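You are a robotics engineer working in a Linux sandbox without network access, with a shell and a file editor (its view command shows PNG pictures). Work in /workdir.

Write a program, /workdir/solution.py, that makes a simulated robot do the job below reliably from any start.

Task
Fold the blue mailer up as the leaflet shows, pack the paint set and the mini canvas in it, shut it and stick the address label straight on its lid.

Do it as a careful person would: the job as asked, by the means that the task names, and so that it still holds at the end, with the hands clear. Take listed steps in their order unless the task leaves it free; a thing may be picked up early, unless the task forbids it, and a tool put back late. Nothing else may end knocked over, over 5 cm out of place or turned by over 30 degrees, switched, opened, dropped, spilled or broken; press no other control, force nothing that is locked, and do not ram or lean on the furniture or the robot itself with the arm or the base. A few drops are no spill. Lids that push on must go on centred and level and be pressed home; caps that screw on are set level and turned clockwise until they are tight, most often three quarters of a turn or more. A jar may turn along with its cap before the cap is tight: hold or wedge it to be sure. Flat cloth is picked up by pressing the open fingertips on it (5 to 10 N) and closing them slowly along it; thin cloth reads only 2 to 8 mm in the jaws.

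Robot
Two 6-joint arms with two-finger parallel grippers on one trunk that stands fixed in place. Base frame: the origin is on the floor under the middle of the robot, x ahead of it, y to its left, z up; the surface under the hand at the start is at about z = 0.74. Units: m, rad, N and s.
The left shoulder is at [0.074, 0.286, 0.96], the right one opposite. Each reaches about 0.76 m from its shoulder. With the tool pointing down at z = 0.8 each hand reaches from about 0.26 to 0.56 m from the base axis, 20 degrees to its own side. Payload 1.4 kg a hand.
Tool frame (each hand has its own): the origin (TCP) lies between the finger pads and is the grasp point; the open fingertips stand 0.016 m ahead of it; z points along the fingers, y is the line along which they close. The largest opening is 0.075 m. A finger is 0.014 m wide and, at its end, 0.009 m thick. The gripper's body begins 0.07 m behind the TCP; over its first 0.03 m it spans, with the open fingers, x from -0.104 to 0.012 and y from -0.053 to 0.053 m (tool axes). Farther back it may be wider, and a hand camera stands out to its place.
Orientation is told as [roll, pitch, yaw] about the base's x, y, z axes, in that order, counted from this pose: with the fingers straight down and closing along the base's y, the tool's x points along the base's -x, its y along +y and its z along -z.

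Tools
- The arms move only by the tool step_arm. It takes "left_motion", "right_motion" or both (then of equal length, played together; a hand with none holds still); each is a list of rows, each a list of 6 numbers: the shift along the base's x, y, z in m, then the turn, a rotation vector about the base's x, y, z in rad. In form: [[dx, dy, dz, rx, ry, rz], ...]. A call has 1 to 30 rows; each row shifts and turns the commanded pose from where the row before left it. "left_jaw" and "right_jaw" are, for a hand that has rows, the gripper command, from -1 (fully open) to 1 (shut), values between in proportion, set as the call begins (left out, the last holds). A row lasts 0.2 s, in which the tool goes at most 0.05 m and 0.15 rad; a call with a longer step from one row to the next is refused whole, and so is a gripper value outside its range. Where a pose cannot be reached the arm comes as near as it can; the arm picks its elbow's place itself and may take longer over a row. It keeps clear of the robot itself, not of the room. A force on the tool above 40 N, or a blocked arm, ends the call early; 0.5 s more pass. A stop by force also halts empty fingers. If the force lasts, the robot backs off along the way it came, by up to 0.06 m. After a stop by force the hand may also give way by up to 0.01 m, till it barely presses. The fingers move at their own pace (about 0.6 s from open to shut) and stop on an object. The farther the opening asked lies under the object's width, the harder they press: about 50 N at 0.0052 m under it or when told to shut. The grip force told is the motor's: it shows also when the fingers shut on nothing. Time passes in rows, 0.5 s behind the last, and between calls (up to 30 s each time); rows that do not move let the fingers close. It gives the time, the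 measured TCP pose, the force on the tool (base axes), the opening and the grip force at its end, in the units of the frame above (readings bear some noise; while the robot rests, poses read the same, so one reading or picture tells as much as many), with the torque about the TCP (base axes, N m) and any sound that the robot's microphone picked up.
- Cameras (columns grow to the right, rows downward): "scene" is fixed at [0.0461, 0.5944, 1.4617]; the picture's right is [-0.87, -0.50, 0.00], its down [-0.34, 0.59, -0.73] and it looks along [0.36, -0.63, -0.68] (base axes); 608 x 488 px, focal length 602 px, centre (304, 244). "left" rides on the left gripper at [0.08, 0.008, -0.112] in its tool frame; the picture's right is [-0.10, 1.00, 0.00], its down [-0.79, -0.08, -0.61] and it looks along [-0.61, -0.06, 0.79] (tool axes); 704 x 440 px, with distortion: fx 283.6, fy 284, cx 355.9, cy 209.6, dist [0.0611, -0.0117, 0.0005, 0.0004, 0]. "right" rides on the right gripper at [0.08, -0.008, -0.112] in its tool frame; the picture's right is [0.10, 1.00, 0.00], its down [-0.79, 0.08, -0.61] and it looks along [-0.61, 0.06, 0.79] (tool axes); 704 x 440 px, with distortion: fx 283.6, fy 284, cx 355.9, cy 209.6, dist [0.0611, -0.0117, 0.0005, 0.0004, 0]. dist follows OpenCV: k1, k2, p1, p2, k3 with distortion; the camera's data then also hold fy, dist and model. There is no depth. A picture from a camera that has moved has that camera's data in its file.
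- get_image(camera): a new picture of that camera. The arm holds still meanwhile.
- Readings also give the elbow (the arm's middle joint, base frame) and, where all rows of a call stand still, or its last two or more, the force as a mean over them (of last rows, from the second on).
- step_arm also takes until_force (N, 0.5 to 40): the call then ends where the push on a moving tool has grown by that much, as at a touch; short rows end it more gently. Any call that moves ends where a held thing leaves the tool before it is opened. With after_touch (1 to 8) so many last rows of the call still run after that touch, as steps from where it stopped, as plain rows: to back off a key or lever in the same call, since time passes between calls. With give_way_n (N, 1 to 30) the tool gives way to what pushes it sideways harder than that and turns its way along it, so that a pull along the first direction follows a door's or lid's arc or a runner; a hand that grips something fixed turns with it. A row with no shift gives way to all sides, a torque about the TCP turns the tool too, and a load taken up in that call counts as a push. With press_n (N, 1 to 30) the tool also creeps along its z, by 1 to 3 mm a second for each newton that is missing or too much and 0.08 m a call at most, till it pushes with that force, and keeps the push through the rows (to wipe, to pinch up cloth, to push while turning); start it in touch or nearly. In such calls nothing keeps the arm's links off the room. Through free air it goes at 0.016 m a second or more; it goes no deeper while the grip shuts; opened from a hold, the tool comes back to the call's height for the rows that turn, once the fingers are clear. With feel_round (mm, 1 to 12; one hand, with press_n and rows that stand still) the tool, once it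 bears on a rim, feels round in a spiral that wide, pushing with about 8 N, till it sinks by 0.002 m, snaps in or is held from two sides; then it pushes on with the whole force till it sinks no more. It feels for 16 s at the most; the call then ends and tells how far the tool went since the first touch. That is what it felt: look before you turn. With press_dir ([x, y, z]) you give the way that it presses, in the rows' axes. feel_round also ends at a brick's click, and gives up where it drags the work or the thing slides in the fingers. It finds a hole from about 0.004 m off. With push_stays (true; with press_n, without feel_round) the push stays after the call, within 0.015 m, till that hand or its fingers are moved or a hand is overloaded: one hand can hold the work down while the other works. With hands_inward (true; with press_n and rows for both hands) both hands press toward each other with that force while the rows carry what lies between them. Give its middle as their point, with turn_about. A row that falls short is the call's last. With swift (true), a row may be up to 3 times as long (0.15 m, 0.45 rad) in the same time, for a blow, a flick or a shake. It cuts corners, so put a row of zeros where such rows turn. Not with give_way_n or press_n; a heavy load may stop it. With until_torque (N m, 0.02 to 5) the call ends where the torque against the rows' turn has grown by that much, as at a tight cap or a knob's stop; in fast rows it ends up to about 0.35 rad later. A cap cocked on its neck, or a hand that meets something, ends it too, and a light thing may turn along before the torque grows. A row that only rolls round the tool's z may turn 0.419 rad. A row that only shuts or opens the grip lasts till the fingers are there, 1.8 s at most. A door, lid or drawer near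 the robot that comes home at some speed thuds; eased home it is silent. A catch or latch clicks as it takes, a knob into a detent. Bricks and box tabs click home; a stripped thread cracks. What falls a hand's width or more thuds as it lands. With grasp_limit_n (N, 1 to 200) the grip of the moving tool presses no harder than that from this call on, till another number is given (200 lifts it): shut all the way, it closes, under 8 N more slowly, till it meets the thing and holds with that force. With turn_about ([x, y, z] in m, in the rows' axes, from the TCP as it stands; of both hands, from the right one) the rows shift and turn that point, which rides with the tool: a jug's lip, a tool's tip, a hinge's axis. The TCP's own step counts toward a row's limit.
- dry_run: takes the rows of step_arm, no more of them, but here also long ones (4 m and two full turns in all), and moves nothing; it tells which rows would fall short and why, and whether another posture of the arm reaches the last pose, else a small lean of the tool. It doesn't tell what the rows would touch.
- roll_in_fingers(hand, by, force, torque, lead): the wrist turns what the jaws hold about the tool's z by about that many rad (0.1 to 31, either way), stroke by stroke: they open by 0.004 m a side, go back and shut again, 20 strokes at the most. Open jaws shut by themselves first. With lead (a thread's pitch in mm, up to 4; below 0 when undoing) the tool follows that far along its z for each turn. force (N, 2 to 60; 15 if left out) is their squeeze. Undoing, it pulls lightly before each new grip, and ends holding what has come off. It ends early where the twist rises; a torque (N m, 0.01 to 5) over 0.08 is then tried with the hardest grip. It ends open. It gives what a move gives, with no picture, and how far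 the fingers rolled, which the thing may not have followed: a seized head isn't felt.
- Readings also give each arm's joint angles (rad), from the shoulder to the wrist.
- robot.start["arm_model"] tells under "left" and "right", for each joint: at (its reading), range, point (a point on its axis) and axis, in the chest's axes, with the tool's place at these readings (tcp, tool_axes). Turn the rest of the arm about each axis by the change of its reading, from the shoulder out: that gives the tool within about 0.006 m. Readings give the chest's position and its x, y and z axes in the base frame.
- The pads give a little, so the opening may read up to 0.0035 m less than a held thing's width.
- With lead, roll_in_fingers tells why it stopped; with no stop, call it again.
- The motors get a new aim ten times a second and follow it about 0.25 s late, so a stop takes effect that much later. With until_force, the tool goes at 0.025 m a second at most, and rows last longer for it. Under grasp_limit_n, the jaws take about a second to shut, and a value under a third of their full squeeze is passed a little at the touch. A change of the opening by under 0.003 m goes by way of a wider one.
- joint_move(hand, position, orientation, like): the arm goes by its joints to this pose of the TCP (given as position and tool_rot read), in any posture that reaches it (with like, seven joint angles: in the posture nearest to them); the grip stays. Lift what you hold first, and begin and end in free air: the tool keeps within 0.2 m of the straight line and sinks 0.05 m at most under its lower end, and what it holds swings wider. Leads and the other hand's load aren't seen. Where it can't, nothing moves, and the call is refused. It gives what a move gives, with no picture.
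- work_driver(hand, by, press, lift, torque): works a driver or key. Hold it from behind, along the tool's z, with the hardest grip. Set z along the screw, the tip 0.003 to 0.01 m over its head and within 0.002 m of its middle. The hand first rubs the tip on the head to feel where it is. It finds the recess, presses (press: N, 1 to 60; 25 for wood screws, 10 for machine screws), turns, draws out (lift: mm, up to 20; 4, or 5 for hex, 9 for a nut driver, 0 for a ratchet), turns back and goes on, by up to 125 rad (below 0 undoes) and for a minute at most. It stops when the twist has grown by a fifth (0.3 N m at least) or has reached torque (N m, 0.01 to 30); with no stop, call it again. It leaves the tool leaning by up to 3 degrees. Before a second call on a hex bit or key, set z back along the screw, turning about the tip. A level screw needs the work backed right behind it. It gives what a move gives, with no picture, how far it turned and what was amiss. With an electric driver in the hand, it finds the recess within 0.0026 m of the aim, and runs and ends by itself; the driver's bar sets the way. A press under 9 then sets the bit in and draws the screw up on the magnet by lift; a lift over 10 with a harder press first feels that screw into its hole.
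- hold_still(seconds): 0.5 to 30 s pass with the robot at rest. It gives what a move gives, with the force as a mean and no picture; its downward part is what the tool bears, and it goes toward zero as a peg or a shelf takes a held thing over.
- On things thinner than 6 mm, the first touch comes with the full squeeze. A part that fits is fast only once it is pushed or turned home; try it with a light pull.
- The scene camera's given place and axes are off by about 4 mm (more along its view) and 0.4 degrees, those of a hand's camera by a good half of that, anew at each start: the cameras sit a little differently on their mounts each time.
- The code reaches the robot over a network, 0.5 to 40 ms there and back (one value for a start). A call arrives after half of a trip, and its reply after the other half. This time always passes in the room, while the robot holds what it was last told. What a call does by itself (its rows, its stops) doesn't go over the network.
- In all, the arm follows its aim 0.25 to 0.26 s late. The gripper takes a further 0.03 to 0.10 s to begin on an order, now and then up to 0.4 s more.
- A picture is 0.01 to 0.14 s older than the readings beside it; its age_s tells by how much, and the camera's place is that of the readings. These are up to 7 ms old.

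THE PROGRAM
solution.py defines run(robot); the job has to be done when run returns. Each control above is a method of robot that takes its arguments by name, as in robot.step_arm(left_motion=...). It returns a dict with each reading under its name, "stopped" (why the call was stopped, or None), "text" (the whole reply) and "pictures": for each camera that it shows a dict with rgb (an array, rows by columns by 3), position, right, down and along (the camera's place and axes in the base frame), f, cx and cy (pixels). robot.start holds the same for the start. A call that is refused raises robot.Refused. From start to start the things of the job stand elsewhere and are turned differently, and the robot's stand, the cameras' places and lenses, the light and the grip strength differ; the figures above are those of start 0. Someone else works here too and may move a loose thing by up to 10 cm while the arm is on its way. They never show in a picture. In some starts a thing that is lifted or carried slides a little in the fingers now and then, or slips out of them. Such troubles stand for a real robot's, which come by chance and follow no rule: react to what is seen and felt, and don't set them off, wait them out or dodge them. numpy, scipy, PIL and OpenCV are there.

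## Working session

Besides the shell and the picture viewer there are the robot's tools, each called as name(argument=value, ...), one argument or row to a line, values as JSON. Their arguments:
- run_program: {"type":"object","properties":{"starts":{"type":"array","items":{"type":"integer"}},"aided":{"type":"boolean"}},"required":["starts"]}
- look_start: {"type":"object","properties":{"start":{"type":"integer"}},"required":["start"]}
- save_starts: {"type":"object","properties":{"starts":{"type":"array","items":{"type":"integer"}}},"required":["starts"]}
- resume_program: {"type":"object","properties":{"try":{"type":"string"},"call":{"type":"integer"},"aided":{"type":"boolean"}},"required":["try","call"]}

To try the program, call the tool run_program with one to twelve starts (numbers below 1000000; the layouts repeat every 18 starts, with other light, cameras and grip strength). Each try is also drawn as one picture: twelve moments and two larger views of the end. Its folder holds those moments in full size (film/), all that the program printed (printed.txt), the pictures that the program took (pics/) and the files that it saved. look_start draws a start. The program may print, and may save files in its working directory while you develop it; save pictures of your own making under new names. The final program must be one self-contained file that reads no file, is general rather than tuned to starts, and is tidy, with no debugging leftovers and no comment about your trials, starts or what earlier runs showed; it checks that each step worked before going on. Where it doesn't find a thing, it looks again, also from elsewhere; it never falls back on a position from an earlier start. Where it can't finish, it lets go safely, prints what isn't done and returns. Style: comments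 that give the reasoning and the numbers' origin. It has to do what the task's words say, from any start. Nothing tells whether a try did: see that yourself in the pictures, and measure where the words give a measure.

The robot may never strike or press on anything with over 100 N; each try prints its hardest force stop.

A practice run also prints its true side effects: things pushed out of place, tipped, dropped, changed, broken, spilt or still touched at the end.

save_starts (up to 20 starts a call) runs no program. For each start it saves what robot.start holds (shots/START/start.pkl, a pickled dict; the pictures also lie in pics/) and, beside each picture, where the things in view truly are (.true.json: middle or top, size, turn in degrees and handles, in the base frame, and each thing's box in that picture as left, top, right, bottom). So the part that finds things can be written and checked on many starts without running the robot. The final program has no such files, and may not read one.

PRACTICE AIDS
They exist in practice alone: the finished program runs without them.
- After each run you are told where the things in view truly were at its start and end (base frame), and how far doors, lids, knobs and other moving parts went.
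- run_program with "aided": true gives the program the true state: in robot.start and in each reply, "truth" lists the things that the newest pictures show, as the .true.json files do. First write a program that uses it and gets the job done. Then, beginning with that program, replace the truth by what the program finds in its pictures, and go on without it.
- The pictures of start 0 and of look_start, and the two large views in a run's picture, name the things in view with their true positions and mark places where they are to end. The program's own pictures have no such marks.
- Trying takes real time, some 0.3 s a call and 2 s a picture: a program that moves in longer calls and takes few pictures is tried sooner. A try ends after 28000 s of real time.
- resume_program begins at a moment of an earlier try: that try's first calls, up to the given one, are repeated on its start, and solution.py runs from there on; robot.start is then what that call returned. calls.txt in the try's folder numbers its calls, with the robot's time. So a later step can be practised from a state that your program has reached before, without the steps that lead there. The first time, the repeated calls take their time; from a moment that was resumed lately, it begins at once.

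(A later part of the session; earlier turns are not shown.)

```bash
cd /workdir; cat src/arm.py src/dev.py x.py e40.py
```

```text
class Trouble(Exception):
    """A step that didn't work."""


class Arm:
    """One arm: its readings, its command, and the calibration that turns readings into true poses."""
    # Calibration: joint offsets, sag per N m of weight, shift and tilt of the shoulder, camera mount.
    SPREAD = np.r_[np.radians([2, 2, 2, 3, 2, 2]), np.radians([0.001, 0.06, 0.1, 0.25, 0.25, 0.5]),
                   0.015, 0.008, 0.008, np.radians([0.3, 0.7]), [0.002] * 3, np.radians([0.25] * 3)]
    USUAL = np.r_[np.zeros(6), np.radians([0, 0.02, 0.03, 0.45, 0.4, 0.5]), np.zeros(11)]
    STIFFNESS = np.array([150, 250, 120, 20, 10, 12.0])   # N m a radian, from pressing on the table

    def __init__(self, start, hand):
        self.hand = hand
        self.side = 1 if hand == "left" else -1
        self.kin = Kinematics(start, hand)
        self.fix = self.USUAL.copy()
        self.command = read_pose(start, hand)
        self.read(start)
        self.mount = inv(self.reading) @ Camera(start["pictures"][hand]).T
        self.aim = self.now()
        self.usual_weight = self.weight(self.kin.posture(pose([0.38, 0.1 * self.side, 0.78], DOWN)))[1]

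    def read(self, reply):
        self.reading = read_pose(reply, self.hand)
        self.q = np.array(reply[self.hand + "_joint angles"])[Kinematics.JOINTS]
        self.opening = reply[self.hand + "_opening"]
        self.squeeze = reply[self.hand + "_gripper_force"]
        self.force = np.array(reply.get(self.hand + "_mean force", reply[self.hand + "_ft_force"]))

    def weight(self, q):
        """The tool's pose by the readings and the torque of the arm's own weight at each joint."""
        T, p, a = self.kin.forward(q)
        # Rough masses: their scale is absorbed by the fitted sag.
        masses = np.array([0, 1.4, 1.0, 0.45, 0.4, 0.7])
        centres = np.array([p[0], (p[1] + p[2]) / 2, (p[2] + p[3]) / 2, p[4], p[5], apply(T, [-0.04, 0, -0.09])])
        beyond = np.cumsum(masses[::-1])[::-1]
        moment = np.cumsum((masses[:, None] * centres)[::-1], 0)[::-1] - beyond[:, None] * p
        return T, 9.81 * (moment[:, 0] * a[:, 1] - moment[:, 1] * a[:, 0])

    def correction(self, q, fix=None, weight=None):
        """The true tool pose is this times the pose that is read at q."""
        fix = self.fix if fix is None else fix
        T, torque = self.weight(q) if weight is None else weight
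        bent = self.kin.forward(q + fix[:6] + fix[6:12] * torque)[0]
        shoulder = self.kin.points[0]
        tilt = rot([fix[15], fix[16], 0])
        return pose(shoulder - tilt @ shoulder + fix[12:15], tilt) @ bent @ inv(T)

    def lens(self, fix=None):
        fix = self.fix if fix is None else fix
        return self.mount @ pose(fix[17:20], rot(fix[20:23]))

    def now(self):
        return self.correction(self.q) @ self.reading

    def solve(self, target):
        """The command and the joint angles that give a true pose."""
        command, q = target, self.q
        for _ in range(3):
            command = inv(self.correction(q)) @ target
            found = self.kin.posture(command)
            q = q if np.isnan(found).any() else found
        return command, found

    def loaded(self, T, force, at=None, torque=0):
        """Where to aim so that the hand stands at T while it pushes at a point (its tips) and twists so hard."""
        q = self.solve(T)[1]
        if np.isnan(q).any():
            return T
        free, J = self.kin.jacobian(q)
        wrench = np.r_[force, cross((tip_of(T) if at is None else at) - T[:3, 3], force) + torque]
        bent = self.kin.forward(q + J.T @ wrench / self.STIFFNESS)[0]
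        return pose(T[:3, 3] + bent[:3, 3] - free[:3, 3], bent[:3, :3] @ free[:3, :3].T @ T[:3, :3])

    def reach(self, T):
        """How far true poses are from the joints' ends, at 0.1 m for a radian; the sag is taken as in a usual pose."""
        offset = self.fix[:6] + self.fix[6:12] * self.usual_weight
        return 0.1 * self.kin.margin(self.kin.posture(pose(-self.fix[12:15]) @ T) - offset)

    def room(self, T, hand=SHUT_HAND):
        return np.minimum(self.reach(T), gap_to_box(self.kin.shape(T, hand), *PLATE))


class Rig:
    """Both arms, moved along lists of true poses."""

    def __init__(self, robot):
        self.robot = robot
        self.arms = {h: Arm(robot.start, h) for h in HANDS}
        self.left, self.right = self.arms["left"], self.arms["right"]
        self.reply, self.clicks = robot.start, 0

    def take(self, reply):
        self.reply = reply
        self.clicks += "click" in reply["text"]
        for arm in self.arms.values():
            arm.read(reply)
        return reply

    def play(self, paths, jaws=None, **options):
        """Each path is a list of true poses, one a row. Returns whether the rows ended at a touch that was asked for."""
        count = max(len(p) for p in paths.values())
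        paths = {arm: list(path) + [path[-1]] * (count - len(path)) for arm, path in paths.items()}
        commands = {arm: [] for arm in paths}
        for arm, path in paths.items():
            for target in path:
                command, found = arm.solve(target)
                if arm.kin.margin(found) < -0.02:
                    raise Trouble(f"the {arm.hand} hand can't reach {np.round(target[:3, 3], 3)}")
                commands[arm].append(command)
        first = 0
        while first < count:
            last = min(first + 24, count)
            ahead = {arm: commands[arm][first:last] for arm in paths}
            # After a stop the first step may be a long one.
            lead = math.ceil(max(rows_between(arm.command, ahead[arm][0], 1) for arm in paths) / 1.05)
            arguments = {arm.hand + "_jaw": jaw(w) for arm, w in (jaws or {}).items()}
            for arm in paths:
                poses = [between(arm.command, ahead[arm][0], k / lead) for k in range(lead)] or [arm.command]
                poses += ahead[arm]
                arguments[arm.hand + "_motion"] = [
                    np.r_[B[:3, 3] - A[:3, 3], rotvec(B[:3, :3] @ A[:3, :3].T)].tolist() for A, B in zip(poses, poses[1:])]
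            try:
                reply = self.take(self.robot.step_arm(**arguments, **options))
            except self.robot.Refused as refusal:
                raise Trouble(str(refusal)) from None
            for arm in paths:
                arm.command, arm.aim = commands[arm][last - 1], paths[arm][last - 1]
            stop = reply["stopped"]
            if stop:
                # A stop drops the commands of both hands to somewhere near their poses.
                for arm in self.arms.values():
                    self.anchor(arm)
                if "left the tool" in stop:
                    last = first + max(0, int(re.search(r"row (\d+)", stop)[1]) - max(lead, 1))
                elif "until_force" in options:
                    return True
                else:
                    raise Trouble(stop)
            elif "out of reach" in reply["text"]:
                for arm in paths:
                    self.anchor(arm)
                raise Trouble(next(line for line in reply["text"].splitlines() if "out of reach" in line))
            first = last
        return False

    def move(self, goals, speed=0.2, jaws=None, **options):
        """Straight through each hand's list of poses; both hands keep in step."""
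        goals = {a: g if isinstance(g, list) else [g] for a, g in goals.items()}
        paths = {arm: [] for arm in goals}
        last = {arm: arm.aim for arm in goals}
        for k in range(max(len(g) for g in goals.values())):
            ends = {arm: g[min(k, len(g) - 1)] for arm, g in goals.items()}
            count = max(1, math.ceil(max(rows_between(last[arm], ends[arm], speed) for arm in goals)))
            for arm in goals:
                paths[arm] += [between(last[arm], ends[arm], (i + 1) / count) for i in range(count)]
            last = ends
        return self.play(paths, jaws, **options)

    def swing(self, goals, jaws=None):
        """Through free air by the joints, which keeps the wrists inside their ranges."""
        paths = {}
        for arm, target in goals.items():
            start, end = arm.kin.posture(arm.aim), arm.kin.posture(target)
            if arm.kin.margin(end) < 0:
                raise Trouble(f"the {arm.hand} hand can't reach {np.round(target[:3, 3], 3)}")
            start = arm.q if np.isnan(start).any() else start
            fine = [arm.kin.forward(q)[0] for q in np.linspace(start, end, 9)]
            offset = arm.aim @ inv(fine[0])
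            fine = [between(offset @ T, T, k / 8) for k, T in enumerate(fine)]
            # The joints' own way may sag between its ends.
            low = [apply(T, OPEN_HAND[:, :3])[:, 2].min() for T in fine]
            fine = [shifted(T, max(0, min(low[0], low[-1]) - z) * EZ) for T, z in zip(fine, low)]
            count = math.ceil(8 * max(rows_between(A, B, 0.25) for A, B in zip(fine, fine[1:])) + 0.01)
            paths[arm] = [between(fine[min(int(s), 7)], fine[min(int(s), 7) + 1], s - min(int(s), 7))
                          for s in np.linspace(0, 8, count + 1)[1:]]
        return self.play(paths, jaws)

    def grip(self, widths, **options):
        return self.play({arm: [arm.aim] * 3 for arm in widths}, widths, **options)

    def wait(self, seconds):
        self.take(self.robot.hold_still(seconds=seconds))

    def anchor(self, arm):
        """Makes the command known again by sending the arm to where it is."""
        arm.command, arm.aim = arm.reading, arm.now()
        angles = Rotation.from_matrix(arm.command[:3, :3] @ DOWN).as_euler("xyz")
        with contextlib.suppress(self.robot.Refused):
            self.take(self.robot.joint_move(hand=arm.hand, position=arm.command[:3, 3].tolist(),
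                                            orientation=angles.tolist(), like=np.insert(arm.q, 2, 0).tolist()))

    def look(self, name):
        """A picture with the calibrated pose of its camera."""
        camera = Camera(self.robot.get_image(camera=name)["pictures"][name])
        if name in self.arms:
            arm = self.arms[name]
            camera.arm, camera.q, camera.reading = arm, arm.q, arm.reading
            camera.T = arm.now() @ arm.lens()
        return camera


def jaw(width):
    return float(np.clip(1 - 2 * width / 0.075, -1, 1))


def rows_between(A, B, speed):
    """Rows from A to B; a row lasts 0.2 s and may hold 0.05 m and 0.15 rad."""
    shift = np.linalg.norm(B[:3, 3] - A[:3, 3])
    turn = np.linalg.norm(rotvec(B[:3, :3] @ A[:3, :3].T))
    return max(shift / min(0.2 * speed, 0.045), turn / min(0.135, 2 * speed))


import pickle,base64,builtins,traceback
np.set_printoptions(precision=2,suppress=True,linewidth=200)
_out=open('out.txt','w')
def print(*a): builtins.print(*a,file=_out,flush=True)
class Rec:
    """development only: records all replies"""
    def __init__(s, robot):
        s.r=robot; s.start=robot.start; s.Refused=robot.Refused; s.log=[('start',{},robot.start)]; s.n=N0; s.truth={}; s.marks={}; s.last={}
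        s.see(robot.start)
    def see(s,r):
        for t in r.get('truth',[]): s.truth[t['name']]=dict(t,n=s.n)
    def __getattr__(s,name):
        f=getattr(s.r,name)
        def g(**k):
            s.n+=1; r=f(**k); s.see(r)
            rr=dict(r,n=s.n)
            if 'pictures' in rr:
                rr['pictures']={c:dict(p,rgb=cv2.imencode('.png',np.asarray(p['rgb']))[1]) for c,p in rr['pictures'].items()}
            s.log.append((name,k,rr)); return r
        return g
    def angles(s):
        return ' '.join(f"{''.join(w[0] for w in n[12:].split())}={t['now']:.0f}" for n,t in sorted(s.truth.items()) if 'now' in t and t['n']==s.n and abs(t['now']-s.last.get(n,0))>1.5 and not s.last.update({n:t['now']}))
    def save(s): pickle.dump(s.log,open('log.pkl','wb'))
def mark(rig,name,**extra):
    r=rig.robot; d={h:{k:v for k,v in a.__dict__.items() if k!='kin'} for h,a in rig.arms.items()}
    r.marks[name]=dict(n=r.n,arms=d,kin={h:a.kin.__dict__ for h,a in rig.arms.items()},extra=extra)
    r.marks[name]=pickle.loads(pickle.dumps(r.marks[name]))
    pickle.dump(r.marks,open('marks.pkl','wb')); print('== mark',name,r.n)
def restore(robot):
    rig=Rig.__new__(Rig); rig.robot=robot; rig.arms={}; rig.reply=robot.start; rig.clicks=0
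    for h in HANDS:
        a=Arm.__new__(Arm); a.__dict__.update(STATE['arms'][h]); a.kin=Kinematics.__new__(Kinematics); k=a.kin; k.__dict__.update(STATE['kin'][h]); rig.arms[h]=a
        k.zero,_,o=k.layout(k.tool); k.sense=np.sign([k.axes[0,2],1,1,1,k.axes[4]@o,k.axes[5]@k.tool[:3,2]])
        a.usual_weight=a.weight(a.kin.posture(pose([0.38,0.1*a.side,0.78],DOWN)))[1]
    rig.left,rig.right=rig.arms['left'],rig.arms['right']
    rig.take(robot.start)
    for a in rig.arms.values():
        if np.linalg.norm(a.reading[:3,3]-a.command[:3,3])>0.004: print('anchor',a.hand,(a.reading[:3,3]-a.command[:3,3])*1000); rig.anchor(a)
    return rig,STATE['extra']
def run(robot):
    rec=Rec(robot)
    try: main(rec)
    except Exception: print(traceback.format_exc()); builtins.print('EXC')
    finally: rec.save()

def short(n):
    w=n[12:].split(); s={'left':-1,'right':1}.get(w[0])
    k=' '.join(w[1:] if s else w); k={'front wall':'front','back wall':'back','tuck flap':'tuck','lid wing':'wing','outer wall':'outer','wall top':'top','inner wall':'inner'}.get(k,k)
    return (k,s) if s else k
def debug(*a): print(*[round(v,3) if isinstance(v,float) else v for v in a])
def peek(b,arm=None):
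    r=b.rig.robot; n0=r.n
    for c in ([arm.hand] if arm else [])+['scene']:
        b.rig.look(c)
        if arm and r.truth['blue mailer']['n']==r.n: break
    for v in r.truth.values():
        if v['n']>n0: v['n']=r.n
    return r.truth['blue mailer']
def sounds(b):
    r=b.rig.robot; k=getattr(r,'heard',0) if 'heard' in r.__dict__ else 0; r.heard=len(r.log)
    return ' '.join(l for _,_,x in r.log[k:] for l in x.get('text','').splitlines() if 'sound' in l.lower() or 'click' in l.lower())
def debug_look(b,arm,*a):
    m=peek(b,arm); M=b.mailer.T
    debug('  ',*a,(tip_of(inv(M)@arm.now())*1000).round(1),(arm.force@M[:3,:3]).round(0),round(arm.opening*1000,1),round(arm.squeeze),b.rig.robot.angles(),m['centre'][:2],m['yaw'],m['tilt'] or '',b.rig.reply.get('stopped') or '',sounds(b))
def true_look(b,arm=None):
    m=peek(b,arm); r=b.rig.robot; yaw=np.radians(m['yaw']); B=b.mailer.T
    if np.cos(yaw)*B[0,0]+np.sin(yaw)*B[1,0]<0: yaw+=np.pi
    b.mailer=Mailer(b.G@on_table(*m['centre'][:2],yaw),b.mailer.angles|{short(n):t['now'] for n,t in r.truth.items() if 'now' in t and t['n']==r.n})
    debug('   look',r.angles(),m['centre'][:2],m['yaw'],m['tilt'] or '','' if m['n']==r.n else 'OLD',sounds(b))
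Bench.look=true_look
def room10():
    c=Room.cells(); h=np.zeros(Room.SHAPE); h=np.where(c[...,0]>0.59,np.minimum(0.3,0.02+(c[...,0]-0.59)*3),h); h[c[...,1]<-0.50]=0.18
    room=Room(h,c[...,0]>0.19)
    bx=lambda x,y,a,s: (pose([x,y,TABLE+s[2]/2],rot(np.radians(a)*EZ)),np.array(s)/2)
    room.set_things([bx(0.39,0.245,0,(0.145,0.12,0.076)),bx(0.496,-0.4,36,(0.11,0.038,0.018)),bx(0.255,-0.41,147,(0.076,0.051,0.017))]); return room
def begin(robot):
    rig,ex=restore(robot); b=Bench(rig,room10(),Mailer(ex['B'],ex.get('angles'))); b.G=ex['G']
    for a in b.arms: a.read(robot.start)
    b.look(); return b,rig,rig.left,rig.right
def keep(b,name): mark(b.rig,name,B=b.mailer.T,G=b.G,angles=b.mailer.angles)
def creases():
    return [Crease('front',59.2,(-30,30),147),Crease('tuck',52.3,(-25,25))]+[Crease(('inner',s),57.9,(-22,22),enough=29) for s in (1,-1)]+[Crease(('wing',s),51,(163.7,),162) for s in (1,-1)]
def main(robot):
    b,rig,L,R=begin(robot)
    b.do(creases()); keep(b,'b')
    b.do([BackWall()]); keep(b,'c')
    b.do([Ear(w,s) for w in ('front','back') for s in (1,-1)]); keep(b,'d')
    b.do([OuterWall(1)]); keep(b,'e')
    roll(b,1,0) or roll(b,1,1); keep(b,'f')
def roll(b,side,variant):
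    rig=b.rig; self=RollOver(side)
    step,(arm,way,holder,hold)=b.arrange([self]); m=b.mailer; print('variant',variant,arm.hand,way.v,way.flip)
    self.REACH=46
    stroke = self.stroke(m, way.v, way.flip)
    b.press(holder, hold, 16); b.travel(arm, m.T @ way.poses[0], stroke[0][1])
    for T, width in stroke[:-1]: rig.move({arm: T}, speed=0.08, jaws={arm: width}, grasp_limit_n=25)
    T=stroke[-1][0]; rig.move({arm:T}); debug_look(b,arm,'end'); rig.move({arm:T})
    if variant==0:
        for F in (15,25,40,200):
            rig.play({arm:[T]*6},{arm:0},grasp_limit_n=F); debug_look(b,arm,F)
        for F in (10,20,30):
            rig.move({arm:[arm.loaded(T,-F*EZ)]*3},speed=0.02); debug_look(b,arm,'down',F)
        rig.wait(10); debug_look(b,arm,'w')
    else:
        T=shifted(T,0.012*EZ); rig.move({arm:T}); rig.play({arm:[T]*6},{arm:0},grasp_limit_n=25); debug_look(b,arm,'sq')
        for k in range(1,5):
            rig.move({arm:[arm.loaded(shifted(T,-0.004*k*EZ),-25*EZ)]*3},speed=0.02); debug_look(b,arm,'down',k)
        T=shifted(T,-0.012*EZ); C=m.crease(('outer',side))
        for a in (8,-8,12,-12):
            rig.move({arm:arm.loaded(turn_about(C[:3,3],C[:3,1],np.radians(a))@T,-25*EZ)},speed=0.05,jaws={arm:0},grasp_limit_n=40); debug_look(b,arm,'rock',a)
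    rig.move({arm:T}); rig.grip({arm:0.03}); debug_look(b,arm,'open')
    rig.move({arm: m.T @ way.poses[-1]}, speed=0.1); b.let_go(holder); b.look(arm)
    return b.mailer.slope(('inner',side))>250
```

```bash
cd /workdir; cat src/plan.py src/bench.py
```

```text
class Room:
    """The table and how far each point above it is from the things that stand there."""
    CELL = 0.007
    CORNER = np.array([0.0, -0.77, TABLE])
    SHAPE, LEVELS = (130, 220), 80

    def __init__(self, heights, table):
        self.heights, self.table = heights, table
        points = self.cells()[:, :, None] + (np.arange(self.LEVELS) * self.CELL)[:, None] * EZ
        plate = box_distance(points, *PLATE)
        # What else each kind of thing must keep off: a hand that works alone has the other arm parked beside it.
        # The shelf's size includes the margin that the robot keeps with its hands, which the card doesn't need.
        self.robot = {"card": plate + 0.012, "hand": plate} | {
            hand: np.minimum(plate, box_distance(points, pose([0.19, -side * 0.41, 1.17]), [0.18, 0.085, 0.21]))
            for hand, side in zip(HANDS, (1, -1))}
        self.set_things([])

    @classmethod
    def cells(cls):
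        return np.dstack([*(np.indices(cls.SHAPE) * cls.CELL + cls.CORNER[:2, None, None]), np.full(cls.SHAPE, TABLE)])

    def set_things(self, boxes):
        """Adds loose things, each a pose and its half sizes, to what stands fixed."""
        heights = self.heights.copy()
        for T, half in boxes:
            under = (np.abs(apply(inv(T), self.cells()))[..., :2] < half[:2]).all(-1)
            heights[under] = np.maximum(heights[under], T[2, 3] + half[2] - TABLE)
        free = (np.arange(self.LEVELS) + 0.5) * self.CELL > heights[..., None]
        field = (ndimage.distance_transform_edt(free) - 0.5) * self.CELL
        self.fields = {kind: np.minimum(field, near).astype(np.float32).ravel() for kind, near in self.robot.items()}

    def index(self, points, axis):
        cell = ((points[..., axis] - self.CORNER[axis]) / self.CELL + 0.5).astype(np.int32)
        return np.clip(cell, 0, (*self.SHAPE, self.LEVELS)[axis] - 1)

    def gap(self, balls, kind="hand"):
        flat = (self.index(balls, 0) * self.SHAPE[1] + self.index(balls, 1)) * self.LEVELS + self.index(balls, 2)
        return (self.fields[kind][flat] - balls[..., 3]).min(-1)

    def bears(self, points):
        return self.table[self.index(points, 0), self.index(points, 1)].all(-1)


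# A clearance of GOOD covers what the arms' calibration and their sag leave open; under TIGHT nothing is tried.
GOOD, TIGHT = 0.014, 0.005


class Way:
    """One hand's part in a step: key poses in the mailer's frame, the first of them in free air."""
    presses = False   # on the card, so that the table must be under its last pose

    def __init__(self, poses, shape, cost=0.0, **how):
        self.poses, self.shape, self.cost = np.array(poses), shape, cost
        self.__dict__.update(how)

    def clearance(self, arm, stations, room, alone):
        T = stations[:, None] @ self.poses
        gap = np.where(room.bears(T[:, -1:, :3, 3]) | (not self.presses), 1.0, -1.0)
        for k in range(len(self.poses)):
            ok = gap > TIGHT
            gap[ok] = np.minimum(gap[ok], arm.reach(T[ok, k]))
        for k in range(len(self.poses)):
            ok = gap > TIGHT
            balls = arm.kin.shape(T[ok, k], self.shape[OUTERMOST])
            gap[ok] = np.minimum(gap[ok], room.gap(balls, arm.hand if alone else "hand"))
        return gap


class Step:
    """Something to be done to the mailer. It offers ways for the working hand and for one that holds."""
    name = ""
    support = [(0, 0)]   # places on the blank (mm) that need the table under them

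    def ways(self, m):
        raise NotImplementedError

    def holds(self, m):
        return None

    def states(self, m):
        return [m]


class Choice:
    """The best way of doing a step, for each of many places of the mailer (stations)."""

    def __init__(self, step, bench):
        self.step, self.m, self.room, self.arms = step, bench.mailer.moved(np.eye(4)), bench.room, bench.arms
        self.ways, self.holds = step.ways(self.m), step.holds(self.m)
        self.weigh(bench.mailer.T[None])

    def weigh(self, stations):
        step, m, room, self.stations = self.step, self.m, self.room, stations
        self.space = np.where(room.bears(placed(stations, np.pad(step.support, ((0, 0), (0, 2))) / 1000)), 1.0, -1.0)
        for state in step.states(m):
            # The card may come nearer to things than a hand may: where it lies is known better.
            self.space = np.minimum(self.space, mailer_gap(state, stations, room) + 0.008)
        self.work = self.values(self.ways, self.space > TIGHT, room, self.holds is None)
        self.value = self.work.max((0, 1))
        if self.holds is not None:
            self.hold = self.values(self.holds, self.value > TIGHT, room, False)
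            self.value = np.minimum(self.work.max(1), self.hold.max(1)[::-1]).max(0)

    def values(self, ways, wanted, room, alone):
        """Clearance less cost, by arm, way and station."""
        out = np.full((2, max(1, len(ways)), len(wanted)), -1.0)
        for (a, arm), (w, way) in itertools.product(enumerate(self.arms), enumerate(ways)):
            gap = np.minimum(way.clearance(arm, self.stations[wanted], room, alone), self.space[wanted])
            out[a, w, wanted] = np.minimum(gap, 2 * GOOD) - way.cost
        return out

    def best(self, k):
        """At one station: the value, the working arm and its way, the holding arm and its way."""
        best = (-1.0, None, None, None, None)
        S = self.stations[k]
        for flat in np.argsort(-self.work[..., k], None)[:12]:
            a, w = np.unravel_index(flat, self.work.shape[:2])
            value = self.work[a, w, k]
            if value <= max(best[0], TIGHT):
                break
            arm, way, other = self.arms[a], self.ways[w], self.arms[1 - a]
            if self.holds is None:
                return value, arm, way, None, None
            swept = cKDTree(arm.kin.shape(S @ way.poses, way.shape)[:, :-7, :3].reshape(-1, 3))
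            wrist = arm.kin.shape(S @ way.poses, way.shape)
            wrist = wrist[wrist[..., 3] > 0.01]
            for h in np.argsort(-self.hold[1 - a, :, k])[:40]:
                if self.hold[1 - a, h, k] <= max(best[0], TIGHT):
                    break
                balls = other.kin.shape(S @ self.holds[h].poses[-1], SHUT_HAND)
                apart = min((swept.query(balls[:, :3])[0] - balls[:, 3]).min() - 0.007, gap_between(wrist, balls))
                both = min(value, self.hold[1 - a, h, k], apart)
                if both > best[0]:
                    best = (both, arm, way, other, self.holds[h])
        return best


def mailer_gap(m, stations, room):
    """How far the mailer is from the things on the table, and from the robot, at each station."""
    gaps, rims = [], m.rims()
    for part in np.array_split(stations, len(stations) // 2000 + 1):
        gaps.append(room.gap(placed(part, rims), "card"))
    return np.concatenate(gaps)


def handles(m):
    """Grasps on standing flaps by which the mailer can be slid about."""
    spots = [("front", u, -84) for u in (-35, 35)] + [("tuck", 0, 232)]
    spots += [(("inner", s), s * 188, 0) for s in (1, -1)] + [(("wing", s), s * 104, 160) for s in (1, -1)]
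    spots = [(name, u, v) for name, u, v in spots if 55 < m.slope(name) < 110 and m.at(name, u, v)[2] < 0.045]
    ways = []
    for (name, u, v), flip, tilt in itertools.product(spots, (1, -1), (0, -20, 20) if len(spots) < 4 else (0,)):
        G = m.grasping(name, u, v, flip, tilt)
        poses = [shifted(G, -0.055 * G[:3, 2]), G]
        if m.gap(placed(np.array(poses), AJAR_HAND), [name]).min() > 0.005:
            ways.append(Way(poses, AJAR_HAND, abs(tilt) * 1e-4, name=name, spot=(u, v), flip=flip, tilt=tilt))
    return ways


class Routes:
    """The stations that the mailer can be slid to, with what it takes to get there."""
    STEP = (0.015, 0.015, math.radians(7.5))
    REGRASP = 25   # as costly as so many steps

    def __init__(self, bench):
        m, room = bench.mailer.moved(np.eye(4)), bench.room
        here = np.r_[bench.mailer.T[:2, 3], yaw_of(bench.mailer.T)]
        spans = [np.arange(min(0, round((low - at) / step)), max(0, round((high - at) / step)) + 1)
                 for at, step, low, high in zip(here, self.STEP, (0.2, -0.34), (0.54, 0.22))] + [np.arange(48)]
        index = np.stack(np.meshgrid(*spans, indexing="ij"), -1)
        places = here + index.reshape(-1, 3) * self.STEP
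        stations = np.array([on_table(0, 0, yaw) for yaw in places[:48, 2]])[index[..., 2].ravel()]
        stations[:, :2, 3] = places[:, :2]
        first = np.flatnonzero(~index.reshape(-1, 3).any(1))[0]
        gap = mailer_gap(m, stations, room)
        middle = placed(stations, np.array([[0, 0.02, 0, 0], [0, 0.06, 0, 0]]))
        free = (gap >= min(0.004, gap[first])) & room.bears(middle)
        free[first] = True
        number = np.where(free, np.cumsum(free) - 1, -1).reshape(index.shape[:3])
        self.stations, self.gap, self.first, n = stations[free], gap[free], number.ravel()[first], free.sum()
        self.grasps = [(arm, way) for arm in bench.rig.arms.values() for way in handles(m)]
        # One layer of the graph for the mailer let go, and one for each grasp.
        padded = np.pad(number, ((1, 1), (1, 1), (0, 0)), constant_values=-1)
        steps = [(np.roll(padded, d, (0, 1, 2))[1:-1, 1:-1][number >= 0], np.linalg.norm(d))
                 for d in itertools.product((-1, 0, 1), repeat=3) if d > (0, 0, 0)]
        near = np.clip(1 - self.gap / 0.015, 0, 2) * 6
        edges = [(np.zeros(0, int),) * 3]
        for layer, (arm, way) in enumerate(self.grasps, 1):
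            reach = way.clearance(arm, self.stations, room, True)
            ok = reach > 0.01
            a = np.flatnonzero(ok)
            edges.append((a, a + layer * n, self.REGRASP * (0.5 + 100 * way.cost) + 0 * a))
            for b, length in steps:
                a = np.flatnonzero(ok & (b >= 0) & ok[b])
                edges.append((a + layer * n, b[a] + layer * n, length * (1 + near[a] + near[b[a]])))
        a, b, cost = map(np.concatenate, zip(*edges))
        graph = sparse.csr_matrix((cost, (a, b)), shape=(n * (len(self.grasps) + 1),) * 2)
        cost, self.before = dijkstra(graph, False, self.first, True)
        self.cost = cost[:n]

    def first_stroke(self, goal):
        """The grasp and the stations of the first part of the way to a station, and whether that is all of it."""
        nodes, n = [goal], len(self.stations)
        while nodes[-1] != self.first:
            nodes.append(self.before[nodes[-1]])
        stroke = list(itertools.takewhile(lambda node: node >= n, nodes[-2::-1]))
        return self.grasps[stroke[0] // n - 1], self.stations[np.array(stroke) % n], len(stroke) == len(nodes) - 2


class Bench:
    """The robot with what it knows of the table and the mailer."""

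    def __init__(self, rig, room, mailer):
        self.rig, self.room, self.mailer = rig, room, mailer
        self.arms = list(rig.arms.values())

    def other(self, arm):
        return self.rig.right if arm is self.rig.left else self.rig.left

    def clear(self, arm, poses, shape):
        """The clearance of each pose from the room, the robot and the mailer."""
        balls = arm.kin.shape(np.array(poses), shape)
        other = self.other(arm)
        beside = other.kin.shape(other.aim, hand_shape(other.opening))
        return np.min([self.room.gap(balls), self.mailer.gap(balls), [gap_between(b, beside) for b in balls]], 0)

    def travel(self, arm, target, width=None):
        """To a pose through free air: by the joints, lifted and drawn back as far as it takes."""
        kin, shape = arm.kin, hand_shape(max(arm.opening, width or 0))
        command, end = arm.solve(target)
        if kin.margin(end) < 0:
            raise Trouble(f"the {arm.hand} hand can't reach {np.round(target[:3, 3], 3)}")
        start = kin.posture(arm.command)
        start = arm.q if np.isnan(start).any() else start
        share = np.linspace(0, 1, 21)
        joints = start + share[:, None] * (end - start)
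        direct = [kin.forward(q)[0] for q in joints]
        corrections = np.array([between(arm.aim @ inv(direct[0]), target @ inv(command), s) for s in share])
        bulge = np.minimum(1, 5 * np.minimum(share, 1 - share))
        best = (-np.inf, None)
        for up, back, out in DETOURS:
            bent = kin.posture(np.array([shifted(T, b * np.array([-back, arm.side * out, up]))
                                         for b, T in zip(bulge, direct)]))
            if np.isnan(bent).any():
                continue
            bent = np.clip(bent, np.minimum(joints, kin.range[:, 0] + 0.06), np.maximum(joints, kin.range[:, 1] - 0.06))
            path = np.array([kin.forward(q)[0] for q in bent])
            gaps = self.clear(arm, corrections @ path, shape)
            spare = (gaps - np.minimum(0.02, np.interp(share, [0, 0.2, 0.8, 1], [gaps[0], 0.02, 0.02, gaps[-1]]))).min()
            if spare > best[0] + 0.002 and bent[1:-1, 2].min() > 0.29:
                best = (spare, path)
            if best[0] > -0.002:
                break
        if best[0] < -0.018:
            raise Trouble(f"the {arm.hand} hand finds no free way")
        rows = [arm.correction(kin.posture(T)) @ T for T in thinned(best[1], 0.25)[:-1]]
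        self.rig.play({arm: rows + [target]}, None if width is None else {arm: width})

    def park(self, *arms):
        for arm in arms or self.arms:
            if np.linalg.norm(arm.aim - parked(arm)) > 0.01:
                self.travel(arm, parked(arm))

    def slide(self, arm, way, stations):
        """Takes the mailer by a standing flap and slides it through some stations."""
        rig, start = self.rig, stations[0]
        above, grasp = way.poses
        self.park(self.other(arm))
        self.travel(arm, start @ above, 0.03)
        rig.move({arm: start @ grasp}, speed=0.12)
        rig.grip({arm: 0}, grasp_limit_n=30)
        held = 0.001 < arm.opening < 0.006
        if held:
            rig.play({arm: thinned([shifted(S @ grasp, 0.002 * EZ) for S in stations] + [stations[-1] @ grasp], 0.12)})
            self.mailer = self.mailer.moved(stations[-1])
        rig.grip({arm: 0.03})
        rig.move({arm: self.mailer.T @ above}, speed=0.15)
        return held

    def arrange(self, steps):
        """Slides the mailer, if need be, to where one of some steps can be done; gives that step and its plan."""
        for attempt in range(8):
            choices = [Choice(step, self) for step in steps]
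            here, step = max(((c.best(0), c.step) for c in choices), key=lambda o: o[0][0])
            if here[0] > (GOOD if attempt == 0 else 0.009):
                return step, here[1:]
            routes = Routes(self)
            reached = np.flatnonzero(np.isfinite(routes.cost))
            # A sample of the stations will do; it is densest near by.
            odds = np.random.default_rng(attempt).random(len(reached)) * (routes.cost[reached] + 20)
            reached = reached[np.argsort(np.where(reached == routes.first, 0, odds))[:2500]]
            for choice in choices:
                choice.weigh(routes.stations[reached])
            # A station counts by the steps that it serves well, less the trouble of getting there.
            worth = lambda value: np.where(value > TIGHT, np.minimum(value / (1.5 * GOOD), 1) ** 2, 0)
            total = lambda worths: worths.max(0) + 0.25 * worths.sum(0)
            hope = total(np.array([worth(c.value) for c in choices])) - routes.cost[reached] / 300
            best = (-np.inf, None, None)
            for k in np.argsort(-hope)[:400]:
                if hope[k] < best[0] + 0.03:
                    break
                values = np.array([c.best(k)[0] for c in choices])
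                score = total(worth(values)) - routes.cost[reached[k]] / 300
                if values.max() > TIGHT and score > best[0]:
                    best = (score, reached[k], values)
            if best[1] is None:
                raise Trouble("there is no room to " + steps[0].name)
            if best[1] == routes.first:
                return step, here[1:]
            debug('station', routes.stations[best[1]][:2, 3], round(math.degrees(yaw_of(routes.stations[best[1]]))), best[2] * 1000, routes.cost[best[1]])
            (arm, way), stations, _ = routes.first_stroke(best[1])
            try:
                self.slide(arm, way, stations)
            except Trouble as trouble:
                debug('!!', trouble)
                self.withdraw(arm)
            self.look(arm)
        raise Trouble("the mailer can't be brought into place to " + steps[0].name)

    def do(self, steps):
        """Does some steps in the order that their places suggest, each until the mailer shows that it has worked."""
        tries = dict.fromkeys(steps, 0)
        while steps := [step for step in steps if not step.done(self.mailer, tries[step])]:
            step = max(steps, key=tries.get)
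            if tries[step] >= 4:
                raise Trouble("it didn't work to " + step.name)
            step, (arm, way, holder, hold) = self.arrange(steps)
            debug('--', step.name, arm.hand, {k: v for k, v in way.__dict__.items() if k not in ('poses', 'shape')}, hold and hold.key)
            tries[step] += 1
            try:
                if holder is None:
                    self.park(self.other(arm))
                step.run(self, arm, way, holder, hold)
            except Trouble as trouble:
                debug('!!', trouble)
                self.withdraw(arm, self.other(arm))
                self.look(arm)

    def withdraw(self, *arms):
        """Lets go and draws the hands back out the way their fingers point, as far as they can."""
        for arm in arms:
            if arm.aim[2, 3] < TABLE + 0.2:
                with contextlib.suppress(Trouble):
                    self.rig.move({arm: arm.now()}, speed=0.1)
                    if 0.001 < arm.opening < 0.03:
                        self.rig.grip({arm: 0.03})
                options = [shifted(arm.aim, length * unit(up * EZ - arm.aim[:3, 2]))
                           for length in (0.08, 0.05, 0.02) for up in (0, 1, 10)]
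                with contextlib.suppress(Trouble, StopIteration):
                    self.rig.move({arm: next(T for T in options if arm.room(T) > 0.002)}, speed=0.1)

    def press(self, arm, hold, force):
        """Holds the mailer down with shut fingertips."""
        above, T = self.mailer.T @ hold.poses
        other = self.other(arm)
        if min(gap_between(arm.kin.shape(P, SHUT_HAND), other.kin.shape(other.aim, OPEN_HAND)) for P in (above, T)) < 0.04:
            self.park(other)
        self.travel(arm, above, 0)
        self.rig.move({arm: shifted(T, -0.012 * T[:3, 2])}, speed=0.15)
        self.rig.move({arm: [shifted(T, -0.003 * EZ), arm.loaded(T, -force * EZ)]}, speed=0.06)
        arm.retreat = [T, above]

    def let_go(self, arm):
        self.rig.move({arm: arm.retreat}, speed=0.15)


# Ways round: how far up, back to the robot and out to the arm's own side; the shortest first.
DETOURS = sorted(itertools.product((0, 0.03, 0.06, 0.1, 0.15), (0, 0.04, 0.08, -0.04), (0, 0.06, 0.12)),
                 key=np.linalg.norm)


def thinned(poses, speed):
    """Rows at a steady speed along closely spaced poses."""
    length = np.cumsum([0] + [rows_between(A, B, speed) + 1e-6 for A, B in zip(poses, poses[1:])])
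    places = np.interp(np.linspace(0, length[-1], math.ceil(length[-1]) + 1)[1:], length, np.arange(len(poses)))
    return [between(poses[min(int(s), len(poses) - 2)], poses[min(int(s), len(poses) - 2) + 1],
                    s - min(int(s), len(poses) - 2)) for s in places]
```

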